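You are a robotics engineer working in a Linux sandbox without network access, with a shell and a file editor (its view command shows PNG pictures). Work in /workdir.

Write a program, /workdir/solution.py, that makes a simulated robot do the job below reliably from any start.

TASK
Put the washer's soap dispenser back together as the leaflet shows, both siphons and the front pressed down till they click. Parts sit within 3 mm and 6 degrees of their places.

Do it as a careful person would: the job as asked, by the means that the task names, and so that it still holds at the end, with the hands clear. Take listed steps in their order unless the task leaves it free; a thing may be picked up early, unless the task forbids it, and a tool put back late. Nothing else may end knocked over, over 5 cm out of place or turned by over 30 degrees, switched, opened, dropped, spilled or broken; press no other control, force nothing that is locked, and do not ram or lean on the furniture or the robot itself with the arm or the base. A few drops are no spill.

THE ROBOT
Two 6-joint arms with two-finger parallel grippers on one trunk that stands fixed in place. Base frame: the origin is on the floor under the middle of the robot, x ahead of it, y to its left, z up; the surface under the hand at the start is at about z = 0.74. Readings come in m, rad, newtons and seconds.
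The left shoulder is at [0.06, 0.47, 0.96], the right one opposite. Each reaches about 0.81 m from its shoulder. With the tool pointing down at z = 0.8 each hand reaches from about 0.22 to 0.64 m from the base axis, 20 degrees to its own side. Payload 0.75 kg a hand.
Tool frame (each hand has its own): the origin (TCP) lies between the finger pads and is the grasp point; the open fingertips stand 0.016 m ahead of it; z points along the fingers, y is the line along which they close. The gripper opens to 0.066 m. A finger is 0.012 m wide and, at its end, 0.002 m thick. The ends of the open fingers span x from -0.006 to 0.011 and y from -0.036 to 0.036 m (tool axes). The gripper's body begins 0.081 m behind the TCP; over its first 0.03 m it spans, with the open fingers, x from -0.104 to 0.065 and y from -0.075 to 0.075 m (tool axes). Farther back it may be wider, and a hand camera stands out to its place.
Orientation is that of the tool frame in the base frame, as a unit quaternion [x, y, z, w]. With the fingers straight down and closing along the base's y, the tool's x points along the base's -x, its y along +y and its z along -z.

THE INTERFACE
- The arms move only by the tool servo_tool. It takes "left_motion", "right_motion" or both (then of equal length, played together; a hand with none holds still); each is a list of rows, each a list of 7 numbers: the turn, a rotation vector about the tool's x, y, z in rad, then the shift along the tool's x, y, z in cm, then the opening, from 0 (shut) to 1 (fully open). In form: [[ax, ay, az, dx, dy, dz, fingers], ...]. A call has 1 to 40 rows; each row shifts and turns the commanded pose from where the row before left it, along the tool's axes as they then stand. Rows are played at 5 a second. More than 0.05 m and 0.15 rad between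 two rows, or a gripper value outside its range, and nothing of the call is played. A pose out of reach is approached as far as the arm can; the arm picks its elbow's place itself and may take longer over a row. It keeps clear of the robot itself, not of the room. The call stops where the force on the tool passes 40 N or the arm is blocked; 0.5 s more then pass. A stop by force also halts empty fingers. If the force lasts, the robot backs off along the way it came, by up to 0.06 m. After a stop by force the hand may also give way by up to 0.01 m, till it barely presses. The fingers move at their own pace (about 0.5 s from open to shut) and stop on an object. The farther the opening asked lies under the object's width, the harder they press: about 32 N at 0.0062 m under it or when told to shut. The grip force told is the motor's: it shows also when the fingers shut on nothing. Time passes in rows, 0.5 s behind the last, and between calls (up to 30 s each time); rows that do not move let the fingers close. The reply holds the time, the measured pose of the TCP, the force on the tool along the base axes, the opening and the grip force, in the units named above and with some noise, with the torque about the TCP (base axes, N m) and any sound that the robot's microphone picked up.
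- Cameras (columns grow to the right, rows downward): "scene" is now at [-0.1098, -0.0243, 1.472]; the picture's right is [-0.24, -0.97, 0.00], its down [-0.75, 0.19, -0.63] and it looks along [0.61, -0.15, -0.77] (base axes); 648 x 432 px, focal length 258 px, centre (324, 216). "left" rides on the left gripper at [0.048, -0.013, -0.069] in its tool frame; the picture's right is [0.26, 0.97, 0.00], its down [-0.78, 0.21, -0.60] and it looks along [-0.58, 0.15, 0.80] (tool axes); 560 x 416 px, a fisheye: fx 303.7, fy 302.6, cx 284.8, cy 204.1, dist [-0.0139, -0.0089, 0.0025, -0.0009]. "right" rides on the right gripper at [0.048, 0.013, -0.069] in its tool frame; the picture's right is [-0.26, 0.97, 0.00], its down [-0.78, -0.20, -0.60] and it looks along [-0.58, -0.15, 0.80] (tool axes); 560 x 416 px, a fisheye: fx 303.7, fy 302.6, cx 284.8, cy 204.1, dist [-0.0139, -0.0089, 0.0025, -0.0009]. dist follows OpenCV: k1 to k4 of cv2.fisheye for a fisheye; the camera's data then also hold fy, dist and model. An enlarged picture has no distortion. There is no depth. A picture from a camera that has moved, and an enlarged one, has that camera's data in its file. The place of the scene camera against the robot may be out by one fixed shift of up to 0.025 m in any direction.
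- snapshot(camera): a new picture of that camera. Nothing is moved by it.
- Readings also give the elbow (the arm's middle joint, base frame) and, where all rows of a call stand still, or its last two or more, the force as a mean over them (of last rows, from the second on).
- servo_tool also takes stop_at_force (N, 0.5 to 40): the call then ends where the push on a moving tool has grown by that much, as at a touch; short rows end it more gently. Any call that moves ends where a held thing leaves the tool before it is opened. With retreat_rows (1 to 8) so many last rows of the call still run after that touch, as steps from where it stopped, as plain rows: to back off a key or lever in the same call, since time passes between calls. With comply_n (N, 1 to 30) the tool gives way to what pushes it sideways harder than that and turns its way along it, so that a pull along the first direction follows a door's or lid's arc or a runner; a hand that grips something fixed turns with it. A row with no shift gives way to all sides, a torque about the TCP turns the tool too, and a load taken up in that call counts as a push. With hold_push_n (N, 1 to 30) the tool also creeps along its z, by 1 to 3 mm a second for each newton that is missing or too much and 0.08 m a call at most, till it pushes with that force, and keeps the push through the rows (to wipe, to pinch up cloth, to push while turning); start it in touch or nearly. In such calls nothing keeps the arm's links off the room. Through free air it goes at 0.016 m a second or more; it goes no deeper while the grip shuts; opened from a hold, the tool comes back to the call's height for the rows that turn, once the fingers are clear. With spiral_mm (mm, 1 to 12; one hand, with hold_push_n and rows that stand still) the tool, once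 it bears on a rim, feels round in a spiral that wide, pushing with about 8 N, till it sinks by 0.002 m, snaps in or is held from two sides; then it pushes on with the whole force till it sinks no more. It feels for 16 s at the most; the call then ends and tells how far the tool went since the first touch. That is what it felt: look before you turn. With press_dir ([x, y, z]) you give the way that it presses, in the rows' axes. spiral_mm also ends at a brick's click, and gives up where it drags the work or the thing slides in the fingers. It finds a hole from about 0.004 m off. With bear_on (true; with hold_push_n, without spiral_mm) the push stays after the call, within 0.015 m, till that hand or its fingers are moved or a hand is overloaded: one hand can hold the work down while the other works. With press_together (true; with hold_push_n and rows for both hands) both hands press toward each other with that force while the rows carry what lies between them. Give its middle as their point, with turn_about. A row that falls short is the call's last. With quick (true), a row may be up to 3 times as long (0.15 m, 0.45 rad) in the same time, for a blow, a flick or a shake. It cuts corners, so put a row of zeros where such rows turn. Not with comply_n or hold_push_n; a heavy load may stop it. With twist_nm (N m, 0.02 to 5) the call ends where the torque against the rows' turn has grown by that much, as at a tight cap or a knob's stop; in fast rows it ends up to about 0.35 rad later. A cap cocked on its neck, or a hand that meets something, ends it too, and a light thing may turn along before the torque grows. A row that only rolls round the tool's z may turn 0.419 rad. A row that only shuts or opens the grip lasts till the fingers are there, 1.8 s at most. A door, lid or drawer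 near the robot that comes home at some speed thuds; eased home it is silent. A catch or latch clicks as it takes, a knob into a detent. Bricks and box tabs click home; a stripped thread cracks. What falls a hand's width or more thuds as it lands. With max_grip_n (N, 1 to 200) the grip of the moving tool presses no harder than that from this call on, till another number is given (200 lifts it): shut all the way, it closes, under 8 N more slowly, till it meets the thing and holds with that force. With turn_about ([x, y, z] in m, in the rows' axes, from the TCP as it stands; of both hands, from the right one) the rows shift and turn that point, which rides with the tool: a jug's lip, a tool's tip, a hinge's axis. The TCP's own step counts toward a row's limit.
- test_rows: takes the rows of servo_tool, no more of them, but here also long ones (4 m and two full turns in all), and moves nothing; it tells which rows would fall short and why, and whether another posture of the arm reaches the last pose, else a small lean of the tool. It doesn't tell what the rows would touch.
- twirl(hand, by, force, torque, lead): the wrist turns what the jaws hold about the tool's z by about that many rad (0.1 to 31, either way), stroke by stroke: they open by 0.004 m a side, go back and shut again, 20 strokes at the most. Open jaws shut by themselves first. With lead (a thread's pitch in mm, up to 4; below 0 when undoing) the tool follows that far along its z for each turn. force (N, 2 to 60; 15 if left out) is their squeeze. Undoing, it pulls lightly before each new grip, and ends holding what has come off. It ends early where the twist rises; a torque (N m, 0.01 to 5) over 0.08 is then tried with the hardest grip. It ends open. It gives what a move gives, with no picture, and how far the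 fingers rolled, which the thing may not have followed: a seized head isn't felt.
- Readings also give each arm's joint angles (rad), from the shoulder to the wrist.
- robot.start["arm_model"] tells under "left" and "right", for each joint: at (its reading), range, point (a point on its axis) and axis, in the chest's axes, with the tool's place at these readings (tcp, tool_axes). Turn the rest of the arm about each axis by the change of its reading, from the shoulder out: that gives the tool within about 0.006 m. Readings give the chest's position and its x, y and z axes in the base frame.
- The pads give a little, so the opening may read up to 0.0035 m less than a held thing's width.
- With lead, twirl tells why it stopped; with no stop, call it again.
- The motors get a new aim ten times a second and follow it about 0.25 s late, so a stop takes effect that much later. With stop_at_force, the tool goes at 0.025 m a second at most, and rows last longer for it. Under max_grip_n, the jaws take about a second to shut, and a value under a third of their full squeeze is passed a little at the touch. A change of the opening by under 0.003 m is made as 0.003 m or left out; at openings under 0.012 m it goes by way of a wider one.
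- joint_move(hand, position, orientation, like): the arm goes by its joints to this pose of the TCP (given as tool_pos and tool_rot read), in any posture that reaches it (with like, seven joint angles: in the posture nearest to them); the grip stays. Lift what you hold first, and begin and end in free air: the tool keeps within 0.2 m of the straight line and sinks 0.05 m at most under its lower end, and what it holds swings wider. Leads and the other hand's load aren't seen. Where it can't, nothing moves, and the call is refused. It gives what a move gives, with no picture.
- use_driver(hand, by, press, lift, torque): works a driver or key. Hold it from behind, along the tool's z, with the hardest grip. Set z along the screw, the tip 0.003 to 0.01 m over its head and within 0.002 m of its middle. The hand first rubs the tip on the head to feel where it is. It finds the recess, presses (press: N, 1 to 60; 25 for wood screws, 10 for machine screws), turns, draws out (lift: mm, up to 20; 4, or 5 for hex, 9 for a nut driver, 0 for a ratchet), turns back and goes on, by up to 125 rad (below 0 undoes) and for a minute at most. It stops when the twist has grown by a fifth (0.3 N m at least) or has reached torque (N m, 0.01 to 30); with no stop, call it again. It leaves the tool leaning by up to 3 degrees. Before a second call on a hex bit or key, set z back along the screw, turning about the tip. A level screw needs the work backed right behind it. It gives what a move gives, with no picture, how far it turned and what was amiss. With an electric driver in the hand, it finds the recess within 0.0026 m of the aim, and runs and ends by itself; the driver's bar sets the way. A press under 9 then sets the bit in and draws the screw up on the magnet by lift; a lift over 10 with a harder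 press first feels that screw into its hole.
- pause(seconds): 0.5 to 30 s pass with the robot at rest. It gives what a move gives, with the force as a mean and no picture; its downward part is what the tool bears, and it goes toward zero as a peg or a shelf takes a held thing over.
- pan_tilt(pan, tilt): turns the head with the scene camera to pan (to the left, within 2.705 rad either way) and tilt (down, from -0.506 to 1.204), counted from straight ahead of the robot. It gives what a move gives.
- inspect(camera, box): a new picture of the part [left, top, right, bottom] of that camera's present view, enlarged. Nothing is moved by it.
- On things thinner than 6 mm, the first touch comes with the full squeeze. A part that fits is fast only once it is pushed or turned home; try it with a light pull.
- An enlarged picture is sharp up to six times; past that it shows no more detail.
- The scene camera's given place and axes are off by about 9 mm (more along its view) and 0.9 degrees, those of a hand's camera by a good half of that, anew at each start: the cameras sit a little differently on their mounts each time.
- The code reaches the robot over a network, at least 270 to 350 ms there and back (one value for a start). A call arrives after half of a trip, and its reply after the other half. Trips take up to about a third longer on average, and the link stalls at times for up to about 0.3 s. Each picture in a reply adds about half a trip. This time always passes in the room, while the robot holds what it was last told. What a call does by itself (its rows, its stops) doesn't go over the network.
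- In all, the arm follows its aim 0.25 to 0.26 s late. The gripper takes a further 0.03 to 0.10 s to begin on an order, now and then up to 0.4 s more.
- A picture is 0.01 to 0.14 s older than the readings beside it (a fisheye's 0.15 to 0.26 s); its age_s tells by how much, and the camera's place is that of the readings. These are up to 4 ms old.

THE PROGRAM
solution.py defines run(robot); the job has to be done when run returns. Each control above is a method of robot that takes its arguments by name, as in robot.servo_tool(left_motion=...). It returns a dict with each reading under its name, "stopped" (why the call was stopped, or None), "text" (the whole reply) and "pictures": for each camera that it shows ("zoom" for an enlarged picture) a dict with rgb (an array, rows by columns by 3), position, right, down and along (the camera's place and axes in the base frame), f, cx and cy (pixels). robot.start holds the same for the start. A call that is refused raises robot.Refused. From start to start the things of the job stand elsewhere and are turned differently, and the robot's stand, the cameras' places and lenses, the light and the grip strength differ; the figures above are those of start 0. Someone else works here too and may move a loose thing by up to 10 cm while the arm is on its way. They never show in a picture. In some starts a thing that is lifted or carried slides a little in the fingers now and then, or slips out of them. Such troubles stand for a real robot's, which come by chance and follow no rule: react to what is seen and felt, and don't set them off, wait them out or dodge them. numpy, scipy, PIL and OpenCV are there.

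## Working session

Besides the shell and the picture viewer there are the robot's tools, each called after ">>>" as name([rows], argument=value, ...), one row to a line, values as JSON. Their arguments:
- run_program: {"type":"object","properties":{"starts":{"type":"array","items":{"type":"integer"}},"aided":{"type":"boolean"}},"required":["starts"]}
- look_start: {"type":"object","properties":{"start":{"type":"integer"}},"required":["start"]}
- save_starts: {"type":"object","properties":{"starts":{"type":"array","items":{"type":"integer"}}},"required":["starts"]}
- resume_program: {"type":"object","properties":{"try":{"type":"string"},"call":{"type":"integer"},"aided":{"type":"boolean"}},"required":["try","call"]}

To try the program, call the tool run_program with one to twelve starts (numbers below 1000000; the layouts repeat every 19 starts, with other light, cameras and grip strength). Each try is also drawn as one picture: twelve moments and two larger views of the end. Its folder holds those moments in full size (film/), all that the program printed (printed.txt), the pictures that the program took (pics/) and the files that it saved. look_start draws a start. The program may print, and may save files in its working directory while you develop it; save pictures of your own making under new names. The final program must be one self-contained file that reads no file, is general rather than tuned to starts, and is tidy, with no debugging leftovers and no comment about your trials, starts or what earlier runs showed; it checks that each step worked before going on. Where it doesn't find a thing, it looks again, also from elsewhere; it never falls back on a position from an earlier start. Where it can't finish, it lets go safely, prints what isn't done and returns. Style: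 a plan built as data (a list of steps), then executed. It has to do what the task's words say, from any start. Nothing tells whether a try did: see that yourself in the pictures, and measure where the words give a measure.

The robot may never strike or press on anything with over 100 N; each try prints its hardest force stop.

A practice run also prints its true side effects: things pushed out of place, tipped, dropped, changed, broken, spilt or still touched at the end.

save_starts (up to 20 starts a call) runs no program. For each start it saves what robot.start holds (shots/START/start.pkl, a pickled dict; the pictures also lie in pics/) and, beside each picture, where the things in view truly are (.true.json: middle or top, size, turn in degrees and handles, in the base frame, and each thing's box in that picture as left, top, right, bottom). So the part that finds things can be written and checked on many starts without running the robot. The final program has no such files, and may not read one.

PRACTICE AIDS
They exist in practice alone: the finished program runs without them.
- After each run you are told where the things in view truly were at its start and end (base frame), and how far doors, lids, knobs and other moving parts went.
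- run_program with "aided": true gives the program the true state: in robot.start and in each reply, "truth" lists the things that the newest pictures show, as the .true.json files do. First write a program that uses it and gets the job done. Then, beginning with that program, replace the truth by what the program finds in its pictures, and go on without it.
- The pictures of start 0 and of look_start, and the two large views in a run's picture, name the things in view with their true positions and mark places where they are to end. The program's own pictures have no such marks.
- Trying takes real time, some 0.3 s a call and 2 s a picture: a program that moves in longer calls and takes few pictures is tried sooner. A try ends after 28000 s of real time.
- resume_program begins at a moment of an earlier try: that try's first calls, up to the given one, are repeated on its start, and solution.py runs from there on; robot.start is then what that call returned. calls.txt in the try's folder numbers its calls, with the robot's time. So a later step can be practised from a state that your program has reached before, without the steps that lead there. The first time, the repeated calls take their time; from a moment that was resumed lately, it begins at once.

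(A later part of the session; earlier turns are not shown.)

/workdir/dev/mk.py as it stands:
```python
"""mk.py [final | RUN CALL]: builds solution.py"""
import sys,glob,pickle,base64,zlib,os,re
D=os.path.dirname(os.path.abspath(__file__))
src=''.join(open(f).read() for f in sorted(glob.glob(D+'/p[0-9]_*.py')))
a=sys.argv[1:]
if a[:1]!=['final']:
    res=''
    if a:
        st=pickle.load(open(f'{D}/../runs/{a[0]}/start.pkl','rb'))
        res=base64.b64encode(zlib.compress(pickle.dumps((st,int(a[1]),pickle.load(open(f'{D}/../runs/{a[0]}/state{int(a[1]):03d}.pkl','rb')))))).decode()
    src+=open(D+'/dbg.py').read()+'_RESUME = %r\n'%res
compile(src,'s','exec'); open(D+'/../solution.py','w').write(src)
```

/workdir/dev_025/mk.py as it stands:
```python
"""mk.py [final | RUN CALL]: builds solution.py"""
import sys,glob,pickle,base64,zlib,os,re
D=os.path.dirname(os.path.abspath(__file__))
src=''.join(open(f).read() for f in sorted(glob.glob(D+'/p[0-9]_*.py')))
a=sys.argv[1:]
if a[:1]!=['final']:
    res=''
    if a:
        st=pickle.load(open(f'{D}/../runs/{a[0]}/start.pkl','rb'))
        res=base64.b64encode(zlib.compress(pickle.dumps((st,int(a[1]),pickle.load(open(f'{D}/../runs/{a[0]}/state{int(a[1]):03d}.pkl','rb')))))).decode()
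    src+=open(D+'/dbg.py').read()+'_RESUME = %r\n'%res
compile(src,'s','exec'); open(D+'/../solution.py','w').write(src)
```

View /tmp/a.jpg

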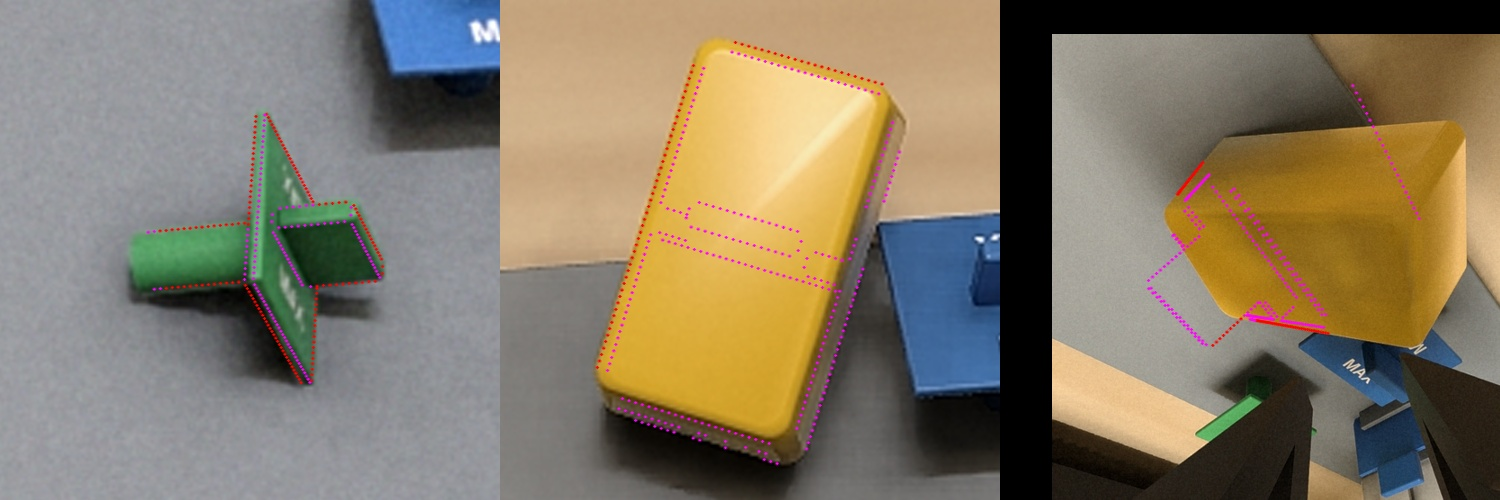

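```bash
cd /workdir; ls; ls dev; wc -l dev/p*.py dev/dbg.py mk.py; cat mk.py; cat dev/p1*.py
```

```text
dev
dev_025
mont.py
pics
runs
shots
solution.py
start0
bundle.py
dbg.py
lg.sh
lib.py
mk.py
old_p7_v1.txt
p1_geom.py
p2_shape.py
p3_view.py
p4_chain.py
p5_arm.py
p6_things.py
p7_job.py
sh.py
sm.py
t1.py
t10.py
t11.py
t12.py
t13.py
t14.py
t15.py
t16.py
t17.py
t18.py
t19.py
t2.py
t20.py
t21.py
t22.py
t23.py
t3.py
t3m.py
t4.py
t5.py
t6.py
t7.py
t8.py
t9.py
   75 dev/p1_geom.py
  144 dev/p2_shape.py
  217 dev/p3_view.py
   37 dev/p4_chain.py
  261 dev/p5_arm.py
   31 dev/p6_things.py
  604 dev/p7_job.py
  122 dev/dbg.py
 1491 total
import collections
import functools
import itertools

import cv2
import numpy as np
from scipy.spatial.transform import Rotation

MM = 1e-3
DEG = np.pi / 180
DOWN = np.diag([-1., 1, -1, 1])     # the tool with its fingers straight down


# ---------------------------------------------------------------- poses (4 x 4)

def pose(xyz=(0, 0, 0), turn=(0, 0, 0)):
    out = np.eye(4)
    out[:3, :3] = Rotation.from_rotvec(turn).as_matrix()
    out[:3, 3] = xyz
    return out


def flat(x, y, z, yaw):
    return pose((x, y, z), (0, 0, yaw))


def inv(T):
    out = np.eye(4)
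    out[:3, :3] = T[:3, :3].T
    out[:3, 3] = -T[:3, :3].T @ T[:3, 3]
    return out


def apply(T, points):
    return np.asarray(points, float) @ T[:3, :3].T + T[:3, 3]


def rotvec(R):
    return Rotation.from_matrix(R[:3, :3]).as_rotvec()


def gap(A, B):
    """Shift and turn that take pose A to pose B, along the axes they are given in."""
    return np.r_[B[:3, 3] - A[:3, 3], rotvec(B[:3, :3] @ A[:3, :3].T)]


def nudge(T, d):
    """Pose T shifted by d[:3] and turned about its own origin by d[3:]."""
    turn = Rotation.from_rotvec(d[3:] if len(d) > 3 else (0, 0, 0)) * Rotation.from_matrix(T[:3, :3])
    return pose(T[:3, 3] + d[:3], turn.as_rotvec())


def lifted(T, dz):
    return nudge(T, np.array([0, 0, dz]))


def aligned(old, new):
    """The turn that takes the directions old to the directions new."""
    return pose(turn=Rotation.align_vectors(new, old)[0].as_rotvec())


def yaw_of(T):
    return np.arctan2(T[1, 0] - T[0, 1], T[0, 0] + T[1, 1])


def tilt_of(T):
    return np.arccos(np.clip(T[2, 2], -1, 1))


def wrap(angle):
    return (angle + np.pi) % (2 * np.pi) - np.pi


def unit(v):
    return v / (np.linalg.norm(v, axis=-1, keepdims=True) + 1e-12)wc: mk.py: No such file or directory
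cat: mk.py: No such file or directory
```

```bash
cd /workdir; cat dev/p2*.py dev/p3*.py
```

```text
# ---------------------------------------------------------------- shapes

class Shape:
    """A rigid thing made of boxes and upright rods (mm), with points along its edges.

    A box is (x0, x1, y0, y1, z0, z1, edge radius, or 0 where it shows no edges), a rod (x, y, radius, z0, z1).
    """

    def __init__(self, colour, boxes, rods=(), step=2.0, least=2, corner=0.0):
        self.colour = colour
        boxes = np.array(boxes, float) * MM
        self.rods = np.array(rods, float).reshape(-1, 5) * MM
        cores = [(x - .7 * r, x + .7 * r, y - .7 * r, y + .7 * r, z0, z1) for x, y, r, z0, z1 in self.rods]
        solids = np.vstack([boxes[:, :6], np.reshape(cores, (-1, 6))])
        self.low, self.high = solids[:, 0::2], solids[:, 1::2]
        self.bounds = np.array([self.low.min(0), self.high.max(0)])
        self.middle = self.bounds.mean(0)
        self.corners = np.array([c for box in zip(self.low, self.high) for c in itertools.product(*zip(*box))])
        rows = []
        for box in boxes[boxes[:, 6] > 0]:
            rows += self._box_edges(box, step * MM, least, corner * MM)
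        for x, y, r, z0, z1 in self.rods:
            for z in np.arange(z0 + 3 * MM, z1 - 3 * MM, step * MM):
                for side in (1, -1):
                    rows.append([x, y, z, 0, 0, 1, side, 0, 0, 0, 0, 0, r, 2])
        rows = np.array(rows)
        self.point, self.tangent, self.face_a, self.face_b = (rows[:, i:i + 3] for i in (0, 3, 6, 9))
        self.radius, self.kind = rows[:, 12], rows[:, 13]

    def _box_edges(self, box, step, least, corner):
        """Rows of point, tangent, two face normals, radius and kind (0 ridge, 1 groove)."""
        low, high, radius, eye, rows = box[0:6:2], box[1:6:2], box[6], np.eye(3), []
        for k, sa, sb in itertools.product(range(3), (-1, 1), (-1, 1)):
            i, j = (k + 1) % 3, (k + 2) % 3
            span = high[k] - low[k] - 2 * radius
            if span < 2 * MM:
                continue
            count = max(least if span > 5 * MM else 2, int(span / step))
            points = np.tile(np.where(sa * eye[i] + sb * eye[j] > 0, high, low), (count, 1))
            points[:, k] = low[k] + radius + span * (np.arange(count) + .5) / count
            a, b = sa * eye[i], sb * eye[j]
            both, only_a, only_b = (self.holds(points + 0.2 * MM * d) for d in (a + b, a - b, b - a))
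            inset = (self.bounds[1] - self.middle - np.abs(points - self.middle))[:, :2].max(1)
            for p, ab, oa, ob in zip(*(v[inset > corner - 1e-6] for v in (points, both, only_a, only_b))):
                if not (ab or oa or ob):
                    rows.append([*(p - radius * (a + b)), *eye[k], *a, *b, radius, 0])
                elif ab and oa != ob:
                    rows.append([*p, *eye[k], *(-a if oa else a), *(b if oa else -b), 0, 1])
        return rows

    def holds(self, points, margin=0.0):
        p = points[:, None]
        return ((p > self.low - margin) & (p < self.high + margin)).all(2).any(1)

    def meets(self, other, at, margin=0.0):
        """Whether another shape, at that pose in this one's frame, comes within the margin."""
        return any(a.holds(apply(T, np.vstack([b.point, b.corners])), margin).any() for a, b, T in ((self, other, at), (other, self, inv(at))))

    def bottom(self, T):
        return apply(T, self.corners)[:, 2].min()

    def blocks(self, points, eye, margin=0.0):
        """Whether the thing lies between each point and the eye."""
        ray = (eye - points)[:, None]
        ray = np.where(np.abs(ray) < 1e-9, 1e-9, ray)
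        t0, t1 = (self.low - margin - points[:, None]) / ray, (self.high + margin - points[:, None]) / ray
        enter, leave = np.minimum(t0, t1).max(2), np.maximum(t0, t1).min(2)
        return ((enter < leave) & (leave > 0) & (enter < 1)).any(1)

    def edges(self, eye, every=1):
        """Edge points seen from the eye: place, tangent, a direction to one side, and which side is the thing's."""
        p, t, a, b, r, kind = (v[::every] for v in (self.point, self.tangent, self.face_a, self.face_b, self.radius, self.kind))
        sight = unit(eye - p)
        glossy = (kind == 0) & (np.maximum((sight * a).sum(1), (sight * b).sum(1)) < .2)
        sight = unit(sight - t * (sight * t).sum(1, keepdims=True))
        across = np.cross(t, sight)
        facing_a, facing_b = (sight * a).sum(1), (sight * b).sum(1)
        outline = (kind == 2) | (kind == 0) & ((facing_a > 0) != (facing_b > 0))
        crease = (kind < 2) & (facing_a > .08) & (facing_b > .08) & (r < 2 * MM)
        side = np.where(kind == 2, a[:, 0], np.sign((across * (a + b)).sum(1)))
        out = np.where(outline[:, None], across * side[:, None], unit(a + b))
        place = p + r[:, None] * out
        probe = np.where((kind == 0)[:, None], p + (r[:, None] + .1 * MM) * (a + b), place + .2 * MM * out)
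        keep = np.flatnonzero(outline | crease)
        keep = keep[~self.blocks(probe[keep], eye)]
        inward = np.where(outline[:, None], -out, np.where((a[:, 2] > b[:, 2])[:, None], -b, -a))
        if self.colour == "white":
            top = np.maximum(a[:, 2] * (facing_a > .1), b[:, 2] * (facing_b > .1)) > .5
            signed = (top & (kind == 0))[keep]
        elif self.colour == "grey":
            signed = np.zeros(len(keep), bool)
        else:
            behind = probe[keep] + 3 * (probe[keep] - eye)
            signed = (outline & ~glossy & (p[:, 2] > 5 * MM))[keep] & ~self.blocks(behind, probe[keep] + .3 * MM * out[keep])
        return place[keep], t[keep], inward[keep], signed


class Fingers:
    """The two wedge-shaped fingers at an opening, in the tool's frame."""

    colour = "black"
    middle = np.zeros(3)
    TIP = np.array([-1.3, 8.3, -.2, 1.8]) * MM       # x from, x to, y from, y to at the very end
    ROOT = np.array([-14.4, 15.4, 3.5, 18]) * MM     # the same, 36 mm farther back

    def __init__(self, width):
        self.width = width

    def ring(self, side, z, grow=0.0):
        """The four corners of a finger's cross-section."""
        x0, x1, y0, y1 = self.TIP + (self.ROOT - self.TIP) * (16 * MM - z) / (36 * MM) + grow * np.array([-1, 1, -1, 1])
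        return np.array([[x, side * (self.width / 2 + y), z] for x, y in ((x0, y0), (x1, y0), (x1, y1), (x0, y1))])

    def hulls(self, grow):
        return [np.vstack([self.ring(side, 16 * MM + grow, grow), self.ring(side, -20 * MM, grow),
                           self.ring(side, -50 * MM, grow + 2 * MM)]) for side in (1, -1)]

    def edges(self, eye, every=1):
        rows = []
        for side in (1, -1):
            tip, root = self.ring(side, 16 * MM), self.ring(side, -12 * MM)
            corners = np.vstack([tip, root])
            for a, b in [(tip[k], end[j]) for k in range(4) for end, j in ((root, k), (tip, k - 1))]:
                normal = unit(np.cross(b - a, eye - a))
                heights = (corners - a) @ normal
                if heights.min() > -1e-6 or heights.max() < 1e-6:
                    count = int(np.linalg.norm(b - a) / (.6 * MM))
                    for s in (np.arange(1, count - 1) + .5) / count:
                        rows.append([*(a + s * (b - a)), *unit(b - a), *(normal * np.sign(heights.mean()))])
        rows = np.array(rows)[::every]
        return rows[:, :3], rows[:, 3:6], rows[:, 6:], np.ones(len(rows), bool)


@functools.lru_cache(None)
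def gripper(opening):
    """The room that a hand needs: its fingers as stairs of boxes, then its camera, body and wrist with some to spare."""
    boxes = [(25, 77, -42, 42, -70, -48, .1), (-114, 77, -85, 85, -125, -70, .1), (-55, 55, -55, 55, -230, -125, .1)]
    steps = np.array([16, 13, 9, 3, -6, -20, -42, -70]) * MM
    for side, (front, back) in itertools.product((1, -1), zip(steps, steps[1:])):
        corners = np.vstack([Fingers(opening).ring(side, z) for z in (front, back)]) / MM
        boxes.append((*np.c_[corners.min(0), corners.max(0)].ravel(), .1))
    return Shape("black", boxes, step=5)


# ---------------------------------------------------------------- pictures

LEAST_TINT = {"yellow": .65, "green": .2, "blue": .2}

# A fitted pose, the share of the shape's edge points that lie on edges, and a score to choose between fits by.
Fit = collections.namedtuple("Fit", "T quality merit")


def tint(rgb, colour):
    """How strongly each pixel has the colour, on a scale on which a clear edge is a step of about 0.3."""
    r, g, b = np.moveaxis(np.log(rgb + 12), -1, 0)
    if colour == "white":
        return 1.5 * b
    if colour == "black":
        return -.1 * (r + g + b)
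    if colour == "yellow":
        return .5 * (r + g) - b
    if colour == "green":
        return g - .7 * r - .3 * b
    return .7 * (b - r)


class View:
    """An enlarged (undistorted) picture, with the camera's pose as it was read."""

    def __init__(self, picture):
        self.rgb = np.asarray(picture["rgb"], np.float32)
        self.f, self.centre = picture["f"], np.array([picture["cx"], picture["cy"]]) - .5
        self.size = np.array(self.rgb.shape[1::-1])
        self.camera = camera_pose(picture)
        self.hidden = (self.rgb.max(2) == 0).astype(np.uint8)
        self._layers = {}

    def project(self, points):
        return self.f * points[..., :2] / np.maximum(points[..., 2:], 1e-3) + self.centre

    def layers(self, colour, blur):
        """Tint, brightness and blueness, smoothed."""
        if (colour, blur) not in self._layers:
            rgb = cv2.GaussianBlur(self.rgb, (0, 0), blur)
            self._layers[colour, blur] = np.dstack([tint(rgb, colour), np.log(rgb.mean(2) + 12), 2.5 * tint(rgb, "blue")])
        return self._layers[colour, blur]

    def cover(self, points, grow=0):
        """Leave out the part of the picture that the points (camera frame) span, grown by so many pixels."""
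        outline = cv2.convexHull(np.rint(self.project(points)).astype(np.int32))
        cv2.fillConvexPoly(self.hidden, outline, 1)
        cv2.polylines(self.hidden, [outline], True, 1, 2 * grow + 1)
        self._layers = {}

    def free(self, pixels, margin):
        """Whether each pixel is in the picture and not behind the fingers."""
        if "room" not in self._layers:
            room = np.pad(1 - self.hidden[1:-1, 1:-1], 1)
            self._layers["room"] = cv2.distanceTransform(room, cv2.DIST_L2, 3)
        u, v = np.clip(np.rint(pixels), 0, self.size - 1).astype(int).T
        return self._layers["room"][v, u] > margin

    def patches(self, colour):
        """The middles of the patches of a colour, the largest first."""
        mask = (self.layers(colour, 2)[..., 0] > LEAST_TINT[colour] + .1) & (self.hidden == 0)
        _, _, stats, middles = cv2.connectedComponentsWithStats(cv2.morphologyEx(mask.astype(np.uint8), cv2.MORPH_OPEN, np.ones((7, 7))))
        return middles[1:][np.argsort(-stats[1:, cv2.CC_STAT_AREA])]

    def spot(self, pixel, height):
        """The point at that height that shows at the pixel."""
        eye, ray = self.camera[:3, 3], self.camera[:3, :3] @ np.append((pixel - self.centre) / self.f, 1)
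        return eye + ray * (height - eye[2]) / ray[2]

    def edges(self, shape, T, others=(), every=1, margin=3):
        """The shape's edge points in view at pose T (camera frame): place, pixel, normal and whether it has a sign."""
        place, tangent, inward, signed = shape.edges(inv(T)[:3, 3], every)
        place, tangent, inward = apply(T, place), tangent @ T[:3, :3].T, inward @ T[:3, :3].T
        pixel = self.project(place)
        along = self.project(place + MM * tangent) - pixel
        normal = unit(along) @ [[0, 1], [-1, 0]]
        normal *= np.where(((self.project(place + MM * inward) - pixel) * normal).sum(1) < 0, -1, 1)[:, None]
        keep = (place[:, 2] > .02) & (np.linalg.norm(along, axis=1) * place[:, 2] > .25 * MM * self.f)
        if margin is not None:
            keep &= self.free(pixel, margin)
        for other, at in others:
            back = inv(at)
            keep[keep] = ~other.blocks(apply(back, place[keep]), back[:3, 3], .5 * MM)
        return place[keep], pixel[keep], normal[keep], signed[keep]

    def evidence(self, shape, T, others, blur, every=1):
        """For each edge point of the shape in view: its place, normal and weight, whether it has the shape's
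        colour, and the strength (0 to 1) and offsets of the picture's edges along the normal."""
        place, pixel, normal, signed = self.edges(shape, T, others, every, 2 * blur + 1)
        if len(place) < 3:
            return None
        offsets, tangent, total = np.arange(-9, 10) * blur * .8, normal @ [[0, -1], [1, 0]], 0
        for slide in (-2.5 * blur, 0, 2.5 * blur):
            at = (pixel + slide * tangent)[:, None] + offsets[:, None] * normal[:, None]
            total = total + cv2.remap(self.layers(shape.colour, blur), at.astype(np.float32), None, cv2.INTER_LINEAR,
                                      borderMode=cv2.BORDER_REPLICATE) / 3
        inside = total[:, 12, 0]
        tinted = np.where(signed, inside, np.percentile(inside, 70)) > LEAST_TINT.get(shape.colour, -np.inf)
        slope = total[:, 2:] - total[:, :-2]
        rise = np.where(signed[:, None], slope[..., 0], np.hypot(slope[..., 1], slope[..., 2]))
        left, mid, right = rise[:, :-2], rise[:, 1:-1], rise[:, 2:]
        peak = (mid > left) & (mid >= right) & (mid > 0)
        where = offsets[2:-2] + .4 * blur * np.where(peak, (left - right) / np.minimum(left - 2 * mid + right, -1e-9), 0)
        return place, normal, signed, tinted, peak * mid ** 2 / (mid ** 2 + np.where(signed, .08, .05)[:, None] ** 2), where

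    def jacobian(self, place, normal, origin):
        """How far each edge point moves along its normal, for a shift and a turn about the origin."""
        slope = np.c_[normal, -(normal * place[:, :2]).sum(1) / place[:, 2]] * self.f / place[:, 2:]
        return np.c_[slope, np.cross(place - origin, slope)]

    def fit(self, shape, start, belief, others=(), blurs=(3, 2, 1.2, 1.2), riders=()):
        """Move the shape from its start pose onto the picture's edges. Belief is an information matrix about the
        start; others may hide the shape, and riders are fixed to it."""
        T = start
        for blur in blurs:
            group = [(shape, T)] + [(rider, T @ seat) for rider, seat in riders]
            seen = [self.evidence(*group[k], [*others, *group[:k], *group[k + 1:]], blur, 2 if k else 1) for k in range(len(group))]
            if seen[0] is None or len(seen[0][0]) < 12:
                return Fit(start, 0, -np.inf)
            place, normal, signed, tinted, strength, where = map(np.concatenate, zip(*filter(None, seen)))
            J, so_far, d = self.jacobian(place, normal, T[:3, 3]), gap(start, T), np.zeros(6)
            for width in blur * np.array([2.5, 2, 1.5, 1.1, .8, .6, .6]):
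                w = strength * np.exp(-.5 * ((where - (J @ d)[:, None]) / width) ** 2)
                w *= np.where(signed, 1, .5)[:, None] / (w.sum(1, keepdims=True) + .25) / (3 * width) ** 2
                known = J.T @ (J * w.sum(1)[:, None])
                d = np.linalg.solve(known + belief, J.T @ (w * where).sum(1) - belief @ so_far)
            T = nudge(T, d)
        hit = tinted * (strength * np.exp(-.5 * ((where - (J @ d)[:, None]) / blur) ** 2)).max(1)
        own, whole = (np.average(hit[:n], weights=np.where(signed, 1, .3)[:n]) for n in (len(seen[0][0]), len(hit)))
        return Fit(T, own, (whole - .2) * np.sqrt(len(hit)))

    def find(self, shape, guess, reach, swing, rise=6 * MM, tip=2 * DEG, others=(), riders=(), tries=4):
        """The best fit within reach (m) and swing (rad, about the vertical) of a guessed pose, whose height and
        tilt are known to about rise and tip. All poses are in the base frame."""
        back, eye, middle = inv(self.camera), self.camera[:3, 3], apply(guess, shape.middle)
        others = [(other, back @ T) for other, T in others]
        depth = max(apply(back, middle)[2], .05)
        radius = min(np.linalg.norm(shape.bounds[1] - shape.middle) * self.f / depth, 300)
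        cell = 2 * int(np.clip(radius / 40 + .5, 1, 4))
        yaws = np.linspace(-swing, swing, 2 * int(swing * radius / (2.5 * cell) + .5) + 1) if swing * radius > 1.25 * cell else [0]
        count = int(reach / min(.08 * depth + .01, 28 * cell * depth / self.f)) + 1
        spots = reach * (2 * np.arange(count) + 1 - count) / count
        heights = [-rise, 0, rise] if rise * radius > 3 * cell * depth else [0]
        guesses = [back @ nudge(guess, np.array([x, y, z, 0, 0, yaw])) for x in spots for y in spots for z in heights for yaw in yaws]
        starts = []
        for T in self.search(shape, guesses, 1.15 * reach / count, others, 12 * tries, cell):
            T = self.camera @ T
            ray = apply(T, shape.middle) - eye
            height = np.clip(eye[2] + ray[2], middle[2] + heights[0], middle[2] + heights[-1])
            T = nudge(T, ray * np.clip((height - eye[2]) / ray[2] - 1, -.2, .2))
            apart = [np.linalg.norm(apply(T, shape.bounds) - apply(S, shape.bounds), axis=1).max() for S in starts]
            if len(starts) < tries and min(apart, default=1) * self.f / depth > 1.5 * cell:
                starts.append(T)
        axes = np.kron(np.eye(2), self.camera[:3, :3])
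        belief = axes.T @ np.diag(np.array([20 * MM, 20 * MM, rise, tip, tip, 8 * DEG]) ** -2.) @ axes
        blurs = {2: (2, 1.2, 1.2), 4: (3, 2, 1.2, 1.2)}.get(cell, (4, 3, 2, 1.2, 1.2))
        trials = [(guess, (2, 1.2, 1.2))] * (cell > 2) + [(T, blurs) for T in [guess] + starts]
        best = max((self.fit(shape, back @ T, belief, others, blurs, riders) for T, blurs in trials), key=lambda fit: fit.merit)
        return best._replace(T=self.camera @ best.T)

    def search(self, shape, guesses, reach, others=(), keep=3, cell=4):
        """The best few of the guessed poses, each slid across the picture by up to reach (m)."""
        maps, pad = self._edge_maps(shape.colour, cell)
        found = []
        for T in guesses:
            place, pixel, normal, signed = self.edges(shape, T, others, every=3, margin=None)
            middle = apply(T, shape.middle)
            n = int(min(pad // 2, reach * self.f / max(middle[2], .02) / cell + 1))
            spot = np.rint((pixel + .5) / cell - .5).astype(int) + pad
            inside = ((spot >= n) & (spot < np.array(maps.shape[:0:-1]) - n)).all(1)
            if inside.sum() < 8:
                continue
            turn = np.rint(np.arctan2(normal[:, 1], normal[:, 0]) / (np.pi / 8)).astype(int)
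            score = np.zeros((2 * n + 1, 2 * n + 1), np.float32)
            for (u, v), layer in zip(spot[inside], np.where(signed, turn % 16, 16 + turn % 8)[inside]):
                score += maps[layer, v - n:v + n + 1, u - n:u + n + 1]
            score /= np.sqrt(inside.sum())
            for _ in range(2):
                v, u = np.unravel_index(score.argmax(), score.shape)
                shift = np.array([u - n, v - n, 0]) * cell * middle[2] / self.f
                found.append((score[v, u], nudge(T, shift)))
                score[max(v - 2, 0):v + 3, max(u - 2, 0):u + 3] = -np.inf
        found.sort(key=lambda item: -item[0])
        return [T for _, T in found[:keep]]

    def _edge_maps(self, colour, cell):
        """Coarse maps of edge strength: 16 signed directions of the tint, 8 unsigned ones of the brightness."""
        if (colour, "maps", cell) not in self._layers:
            layers = self.layers(colour, .5 * cell)
            dx, dy = (cv2.Sobel(layers, cv2.CV_32F, *order)[::2, ::2] * cell / 10 for order in ((1, 0), (0, 1)))
            size, angle = np.hypot(dx, dy), np.arctan2(dy, dx)
            bluer = size[..., 2] > size[..., 1]
            size[bluer, 1], angle[bluer, 1] = size[bluer, 2], angle[bluer, 2]
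            hidden = cv2.dilate(self.hidden, np.ones((2 * cell + 1,) * 2, np.uint8))[::2, ::2] > 0
            maps, pad = [], 64
            for k in range(24):
                layer, period, scale, weight = (0, 1, .08, 1) if k < 16 else (1, 2, .05, .3)
                aligned = np.exp(-(wrap(period * (angle[..., layer] - k % 16 * np.pi / 8)) / period / .4) ** 2)
                strength = aligned * size[..., layer] ** 2 / (size[..., layer] ** 2 + scale ** 2)
                strength = weight * np.where(hidden, 0, strength - .15).astype(np.float32)
                maps.append(np.pad(cv2.resize(strength, tuple(self.size // cell), interpolation=cv2.INTER_AREA), pad))
            self._layers[colour, "maps", cell] = np.array(maps), pad
        return self._layers[colour, "maps", cell]


def spread(shift, turn):
    """The information matrix of a pose known to about that shift and turn."""
    return np.diag(np.r_[np.ones(3) / shift, np.ones(3) / turn] ** 2)


def camera_pose(picture):
    T = np.eye(4)
    T[:3, :3] = Rotation.from_matrix(np.column_stack([picture[k] for k in ("right", "down", "along")])).as_matrix()
    T[:3, 3] = picture["position"]
    return T
```

```bash
cd /workdir/dev; cat p4*.py p5*.py p6*.py
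```

```text
# ---------------------------------------------------------------- arm kinematics

class Chain:
    """Forward and inverse kinematics of one arm, over the six joints that move."""

    def __init__(self, model, chest):
        self.used = [i for i, (low, high) in enumerate(model["range"]) if high > low]
        self.zero, self.limits, points, axes = (np.array(model[k])[self.used] for k in ("at", "range", "point", "axis"))
        self.points, self.axes = apply(chest, points), unit(axes @ chest[:3, :3].T)
        self.tool = chest @ pose(model["tcp"], Rotation.from_matrix(np.transpose(model["tool_axes"])).as_rotvec())
        self.shoulder = self.points[1]

    def forward(self, q):
        """The tool's pose and its Jacobian (shift of the TCP, then turn)."""
        turns = Rotation.from_rotvec(self.axes * (q - self.zero)[:, None]).as_matrix()
        R, shift, points, axes = np.eye(3), np.zeros(3), [], []
        for turn, point, axis in zip(turns, self.points, self.axes):
            points.append(R @ point + shift)
            axes.append(R @ axis)
            R = R @ turn
            shift = points[-1] - R @ point
        T = np.eye(4)
        T[:3, :3], T[:3, 3] = R @ self.tool[:3, :3], R @ self.tool[:3, 3] + shift
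        return T, np.vstack([np.cross(axes, T[:3, 3] - points).T, np.transpose(axes)])

    def inverse(self, T, q):
        """The joint angles near q that reach T, or None."""
        for _ in range(40):
            now, J = self.forward(q)
            miss = gap(now, T)
            if np.abs(miss).max() < 1e-5:
                return q
            step = J.T @ np.linalg.solve(J @ J.T + 1e-6 * np.eye(6), miss)
            q = q + step * min(1, .3 / np.abs(step).max())
        return None


# ---------------------------------------------------------------- cameras and arms

TIPS = np.array([3.5, 0, 16]) * MM      # the middle between the fingertips, in the tool's frame
PADS = np.array([3.5, 0, 9]) * MM


class Trouble(Exception):
    """A step did not work; lost names the thing that has to be looked for."""

    def __init__(self, text, lost=None):
        super().__init__(text)
        self.lost = lost


def enlarge(robot, name, camera, points, widest=np.inf):
    """An enlarged picture of the points from the camera at that pose, at most widest (rad) to each side."""
    lens, seen = robot.start["pictures"][name], apply(inv(camera), points)
    size = np.array(lens["rgb"].shape[1::-1])
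    if lens.get("model") == "fisheye":
        off_axis = unit(seen[:, :2]) * np.arctan2(np.hypot(*seen[:, :2].T), seen[:, 2])[:, None]
        aspect = np.ones(2)
    else:
        off_axis, aspect = seen[:, :2] / seen[:, 2:], size / size[1]
    pixels = np.clip(lens["f"] * off_axis + [lens["cx"], lens["cy"]], 0, size)
    half = np.clip((np.ptp(pixels, axis=0) / 2 / aspect).max(), size[1] / 12, min(widest * lens["f"], size[1] / 2)) * aspect
    middle = np.clip((pixels.min(0) + pixels.max(0)) / 2, half, size - half)
    return robot.inspect(camera=name, box=np.r_[middle - half, middle + half].astype(int).tolist())["pictures"]["zoom"]


def straighten(picture):
    """A whole fisheye picture, redrawn without its distortion."""
    f, cx, cy = 340, 430, 340
    x, y = np.meshgrid((np.arange(2 * cx) + .5 - cx) / f, (np.arange(2 * cy) + .5 - cy) / f)
    angle = np.arctan(np.hypot(x, y))
    scale = angle * np.polyval([*picture["dist"][::-1], 1], angle ** 2) / np.hypot(x, y)
    u, v = picture["cx"] - .5 + picture["f"] * scale * x, picture["cy"] - .5 + picture["fy"] * scale * y
    rgb = cv2.remap(picture["rgb"], u.astype(np.float32), v.astype(np.float32), cv2.INTER_CUBIC, borderMode=cv2.BORDER_REPLICATE)
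    inside = (u > 0) & (v > 0) & (u < picture["rgb"].shape[1] - 1) & (v < picture["rgb"].shape[0] - 1)
    return {**picture, "rgb": np.maximum(rgb, 1) * inside[..., None], "f": f, "cx": cx, "cy": cy}


class Head:
    """The scene camera, turned to the table."""

    def __init__(self, robot):
        self.robot, self.shift = robot, np.zeros(3)
        robot.pan_tilt(pan=-.1, tilt=.95)
        self.camera = camera_pose(robot.snapshot(camera="scene")["pictures"]["scene"])

    def look(self, points):
        view = View(enlarge(self.robot, "scene", nudge(self.camera, self.shift), points))
        view.camera = nudge(view.camera, self.shift)
        return view


class Arm:
    """Moves one soft arm to true poses, and looks through its hand's camera."""

    BAND = np.array([2.5, 9.5, 7, 1.6, 1.2, 4.2]) * 1e-3        # rad that a joint stays behind, by its friction
    STIFFNESS = np.array([43, 265, 227, 10, 37, 10.])           # N m / rad
    FULL_WIDTH = 0.066
    LEAST_BEND = 0.34                                           # rad at the elbow and the wrist
    NEAREST = 0.21                                              # m from the base axis; nearer, the hand meets the trunk

    def __init__(self, robot, side):
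        start = robot.start
        self.robot, self.side = robot, side
        self.chain = Chain(start["arm_model"][side], pose(start["chest position"], rotvec(np.transpose(start["chest axes"]))))
        self.clicked = False
        self._note(start)
        self._forget_lead()
        self.opening = min(1., self.width / self.FULL_WIDTH)
        self.bias = np.zeros(6)
        self.sureness = 0.
        self.eye = self.mount = inv(self.read) @ camera_pose(start["pictures"][side])

    @property
    def tool(self):
        """The true pose of the tool, as far as it is known."""
        return nudge(self.read, self.bias)

    @property
    def goal_pose(self):
        """The true pose that the tool was last sent to."""
        return nudge(self.chain.forward(self.goal)[0], self.bias)

    def _note(self, reply):
        self.width, self.force = reply[self.side + "_width"], np.array(reply[self.side + "_contact_force"])
        self.q = np.array(reply[self.side + "_joint angles"])[self.chain.used]
        self._refine(pose(reply[self.side + "_tool_pos"], Rotation.from_quat(reply[self.side + "_tool_rot"]).as_rotvec()))

    def _refine(self, read):
        """Correct the joint angles by the finer reading of the tool's pose."""
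        T, J = self.chain.forward(self.q)
        weighted = J.T * np.repeat([10, .25], 3)
        self.q = self.q + np.linalg.solve(weighted @ J + np.eye(6), weighted @ gap(T, read))
        self.read = self.chain.forward(self.q)[0]

    def _forget_lead(self):
        self.aim, self.goal, self.sag, self.way = self.read, self.q, np.zeros(6), np.zeros(6)

    def joints(self, T, near):
        """The joint angles near the given ones for a true pose, or None where it is out of reach."""
        q = self.chain.inverse(nudge(T, -self.bias), near)
        return q if q is not None and self._margin(q) > 0 else None

    def _margin(self, q):
        low, high = self.chain.limits.T
        return min(min(q[2], q[4]) - self.LEAST_BEND, 2 * min((q - low).min(), (high - q).min()) - .06)

    def room(self, T):
        """How far (rad) the joints stay from their limits at a true pose; below 0 where it is out of reach."""
        bearing = np.arctan2(*(T[:3, 3] - self.chain.shoulder)[1::-1])
        q = self.chain.inverse(nudge(T, -self.bias), np.array([bearing, .2, 1.4, 0, 1.5, wrap(bearing - yaw_of(T @ DOWN))]))
        return -1 if q is None or np.hypot(*T[:2, 3]) < self.NEAREST else self._margin(wrap(q))

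    def path(self, goal, speed=.12, q=None):
        """Joint angles row by row along an eased straight line, turning whichever way the wrist allows; or None."""
        first = self.q if q is None else q
        start = nudge(self.chain.forward(first)[0], self.bias)
        swing, shift = yaw_of(goal @ inv(start)), goal[:3, 3] - start[:3, 3]
        for yaw in (swing, swing - 2 * np.pi * np.sign(swing)):
            lean = rotvec(flat(0, 0, 0, -yaw) @ goal @ inv(start))
            count = int(7.5 * max(np.linalg.norm(shift), (abs(yaw) + np.linalg.norm(lean)) / 4) / speed) + 2
            rows = [first]
            for t in np.arange(1, count + 1) / count:
                s = t * t * (3 - 2 * t)
                T = nudge(nudge(start, np.r_[s * shift, s * lean]), np.r_[0, 0, 0, 0, 0, s * yaw])
                rows.append(self.joints(T, rows[-1]))
                if rows[-1] is None:
                    break
            else:
                return rows
        return None

    def _play(self, poses):
        """Command the tool through the poses, one a row or more, and let it come to rest."""
        rows = []
        for goal in poses:
            d = gap(self.aim, goal)
            parts = int(max(np.linalg.norm(d[:3]) / .045, np.linalg.norm(d[3:]) / .14)) + 1
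            for _ in range(parts):
                shift, turn = d.reshape(2, 3) @ self.aim[:3, :3] / parts
                rows.append([*turn, *(100 * shift), self.opening])
                self.aim = nudge(self.aim, d / parts)
        rows += [[0] * 6 + [self.opening]] * 2
        for at in range(0, len(rows), 40):
            reply = self.robot.servo_tool(**{self.side + "_motion": np.array(rows[at:at + 40]).tolist()})
            self._note(reply)
            self.clicked |= any(sound in reply["text"].lower() for sound in ("click", "snap"))
            if reply["stopped"]:
                self._forget_lead()
                raise Trouble("the %s hand was stopped: %s" % (self.side, reply["stopped"]))

    def _route(self, goal, speed, q=None):
        rows = self.path(goal, speed, q)
        if rows is None:
            raise Trouble("the %s hand cannot reach there" % self.side)
        return rows

    def _led(self, q):
        """The command that leads each joint by its sag and its friction; the shoulder's grows with the reach."""
        reach = np.hypot(*(self.chain.forward(q)[0][:3, 3] - self.chain.shoulder)[:2])
        return self.chain.forward(q + self.sag + self.way * self.BAND * [1, reach / .38, 1, 1, 1, 1])[0]

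    def _follow(self, *legs):
        """Go through lists of joint angles."""
        poses = []
        for rows in legs:
            for before, q in zip(rows, rows[1:]):
                self.way = np.where(np.abs(q - before) * (len(rows) - 1) > .2 * self.BAND, np.sign(q - before), self.way)
                poses.append(self._led(q))
        self.goal = legs[-1][-1]
        self._play(poses)

    def move(self, goal, speed=.12):
        """Go to a true pose in a straight line."""
        self._follow(self._route(goal, speed))

    def settle(self, goal, within=MM, point=(0, 0, 0)):
        """Come down to a pose, each joint always from the same side so that its friction repeats, and correct
        until the point (tool frame) is that near the vertical through its goal."""
        sag, high = self.sag, False
        for attempt in range(5):
            there = self._route(lifted(goal, 10 * MM), .12)
            down = self._route(goal, .03, there[-1])
            back = down[0] - np.where(down[-1] - down[0] < -.2 * self.BAND, -1, 1) * (self.BAND / 2 + 3e-3)
            self._follow(there, [down[0], back, back], [back, down[0]], down)
            miss, turn = apply(goal, point) - apply(self.tool, point), np.linalg.norm(gap(self.tool, goal)[3:])
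            if miss[2] < (-5 if high else -12) * MM:
                self.sag = sag
                raise Trouble("something is under the %s hand" % self.side)
            high = miss[2] < -5 * MM
            learnt = (self.goal - self.q) * np.clip(np.linalg.norm(miss) / (3 * MM) + turn / DEG, .4, 1)
            self.sag, self.goal = self.sag + learnt, self.goal - learnt
            if np.hypot(*miss[:2]) < within * (1 + attempt / 8) and abs(miss[2]) < max(1.5 * MM, within) and turn < .5 * DEG + 4 * within:
                return

    def shift(self, by, speed=.02):
        """Go on from the last goal without turning. Returns how far the hand stays short of the new one."""
        goal = nudge(self.goal_pose, np.asarray(by))
        self._follow(self._route(goal, speed, self.goal))
        return goal[:3, 3] - self.tool[:3, 3]

    def _bear(self, newtons, q, trim=0):
        """Lead the joints from the angles q by the torques that push the pads straight down with that force."""
        T, J = self.chain.forward(q)
        give = newtons * J.T @ np.r_[0, 0, -1, np.cross(T[:3, :3] @ PADS, [0, 0, -1])] / self.STIFFNESS
        self.way, self.goal = np.clip(give / self.BAND, -1, 1), q
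        d = gap(self.aim, self._led(q + give + trim))
        count = int(np.linalg.norm(d[:3]) / (3 * MM)) + 1
        self._play([nudge(self.aim, d * (k + 1) / count) for k in range(count)])

    def press(self, most, deepest):
        """Push down harder and harder, keeping the hand from turning, until it clicks, the force is most (N)
        or the hand has sunk by deepest (m); then let up."""
        start, q, trim = self.read, self.q, np.zeros(6)
        for newtons in np.arange(4, most + 1, 2):
            last = self.clicked
            self._bear(newtons, q, trim)
            sunk = start[2, 3] - self.read[2, 3]
            q = q + np.linalg.solve(self.chain.forward(q)[1], gap(self.chain.forward(q)[0], lifted(start, -sunk)))
            trim[3:] += .8 * (q - self.q)[3:]
            if last or sunk > deepest or self.force[2] > 35:
                break
        self._bear(0, self.q)

    def grip(self, width):
        self.opening = min(1., width / self.FULL_WIDTH)
        self._play([self.aim] * 2)

    def look(self, points=None):
        """A picture of the points, or of all that the camera sees, with the fingers marked as hidden."""
        if points is None:
            view = View(straighten(self.robot.snapshot(camera=self.side)["pictures"][self.side]))
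        else:
            view = View(enlarge(self.robot, self.side, self.tool @ self.eye, points, .6))
        self._refine(view.camera @ inv(self.mount))
        view.camera = self.tool @ self.eye
        for hull in Fingers(self.width).hulls(1.2 * MM):
            view.cover(apply(inv(self.eye), hull))
        return view

    def level(self, seen, yaw=None):
        """Learn how the hand truly leans from the seen pose of a thing that stands upright. Returns that pose put right."""
        before = self.tool
        self.bias = self.bias + np.r_[0, 0, 0, rotvec(flat(0, 0, 0, yaw_of(seen) if yaw is None else yaw) @ inv(seen))]
        return self.tool @ inv(before) @ seen

    def find_fingers(self):
        """Measure where the camera sits against the fingertips."""
        fingers = Fingers(self.width)
        tips = np.vstack([fingers.ring(side, z, 22 * MM) for side in (1, -1) for z in (16 * MM, 0)])
        view = View(enlarge(self.robot, self.side, self.eye, tips, .62))
        guesses = [inv(self.eye) @ pose((0, 0, z)) for z in np.arange(-16, 17, 4) * MM]
        fits = [view.fit(fingers, T, spread(5 * MM, .3 * DEG), blurs=(4, 3, 2, 1.2)) for T in view.search(fingers, guesses, 22 * MM, keep=12)]
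        best = max(fits, key=lambda fit: fit.merit)
        if best.quality > max(.55, self.sureness):
            self.eye, self.sureness = inv(best.T), best.quality


# ---------------------------------------------------------------- the dispenser (sizes in mm, z = 0 at each thing's foot)

def walls(a, b, thick, z0, z1, radius):
    """Four walls round a rectangle with half sides a and b."""
    return [(-a, a, b - thick, b, z0, z1, radius), (-a, a, -b, thick - b, z0, z1, radius),
            (-a, thick - a, thick - b, b - thick, z0, z1, radius), (a - thick, a, thick - b, b - thick, z0, z1, radius)]


def siphon(colour, half_length):
    return Shape(colour, [(-half_length, half_length, -24, 24, 34.7, 37, .4), (-13.8, 13.8, -3, 3, 37, 56, .9)],
                 [(0, 0, 7, 0, 34.7)], step=1.5)


SHAPES = {
    "tray": Shape("white", [(-125, 125, -60, 60, 0, 4.2, .4), *walls(125, 60, 3, 4.2, 50, .4), (-122, 122, 2, 5, 4.2, 50, .4),
                            (-31.5, -28.5, 5, 57, 4.2, 50, .4), (38.5, 41.5, 5, 57, 4.2, 50, .4),
                            (-125, 111, 60, 64, 40.5, 43.7, .4), (-125, 111, -64, -60, 40.5, 43.7, .4),
                            *[(x, x + 3, y, y + 3.6, 4.2, 46, .2) for x in (-24.9, -18.1) for y in (-57, -1.6)]],
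                  [(5, 31, 3.65, 4.2, 36.3), (78, 31, 3.65, 4.2, 36.3)], step=3),
    "board": Shape("grey", [(-180, 180, -90, 90, 0, 6, .5)], step=4),
    "insert": Shape("yellow", [(-41.5, 41.5, -22.5, 22.5, 0, 4, 1.5), *walls(41.5, 22.5, 2, 4, 32, 0), *walls(43.5, 24.5, 2.7, 32, 37, 0),
                               *walls(43.5, 24.5, 2.7, 37, 40, .9), (-3, 3, -21.8, 21.8, 30, 40, .8), (-3, 3, -12.8, 12.8, 40, 64, .9)],
                    step=1.5, corner=6.5),
    "bleach siphon": siphon("green", 24),
    "softener siphon": siphon("blue", 31),
    "divider": Shape("blue", [(-1.6, 1.6, -26.5, 26.5, 0, 2.5, .5), (-1.6, 1.6, -29, 29, 2.5, 44.4, .5), (-3, 3, -13.8, 13.8, 44.4, 64, .9)], step=1.5),
    "front": Shape("white", [(-5, 13, -80, 80, 0, 80, 3.2), *[(-13, -5, y - 13.2, y + 13.2, 50.5, 53.7, .4) for y in (-43.1, 43.1)],
                            *[(-13, -10.4, y - 13.2, y + 13.2, 27.6, 50.5, .4) for y in (-43.1, 43.1)]], step=4, least=6),
}
```

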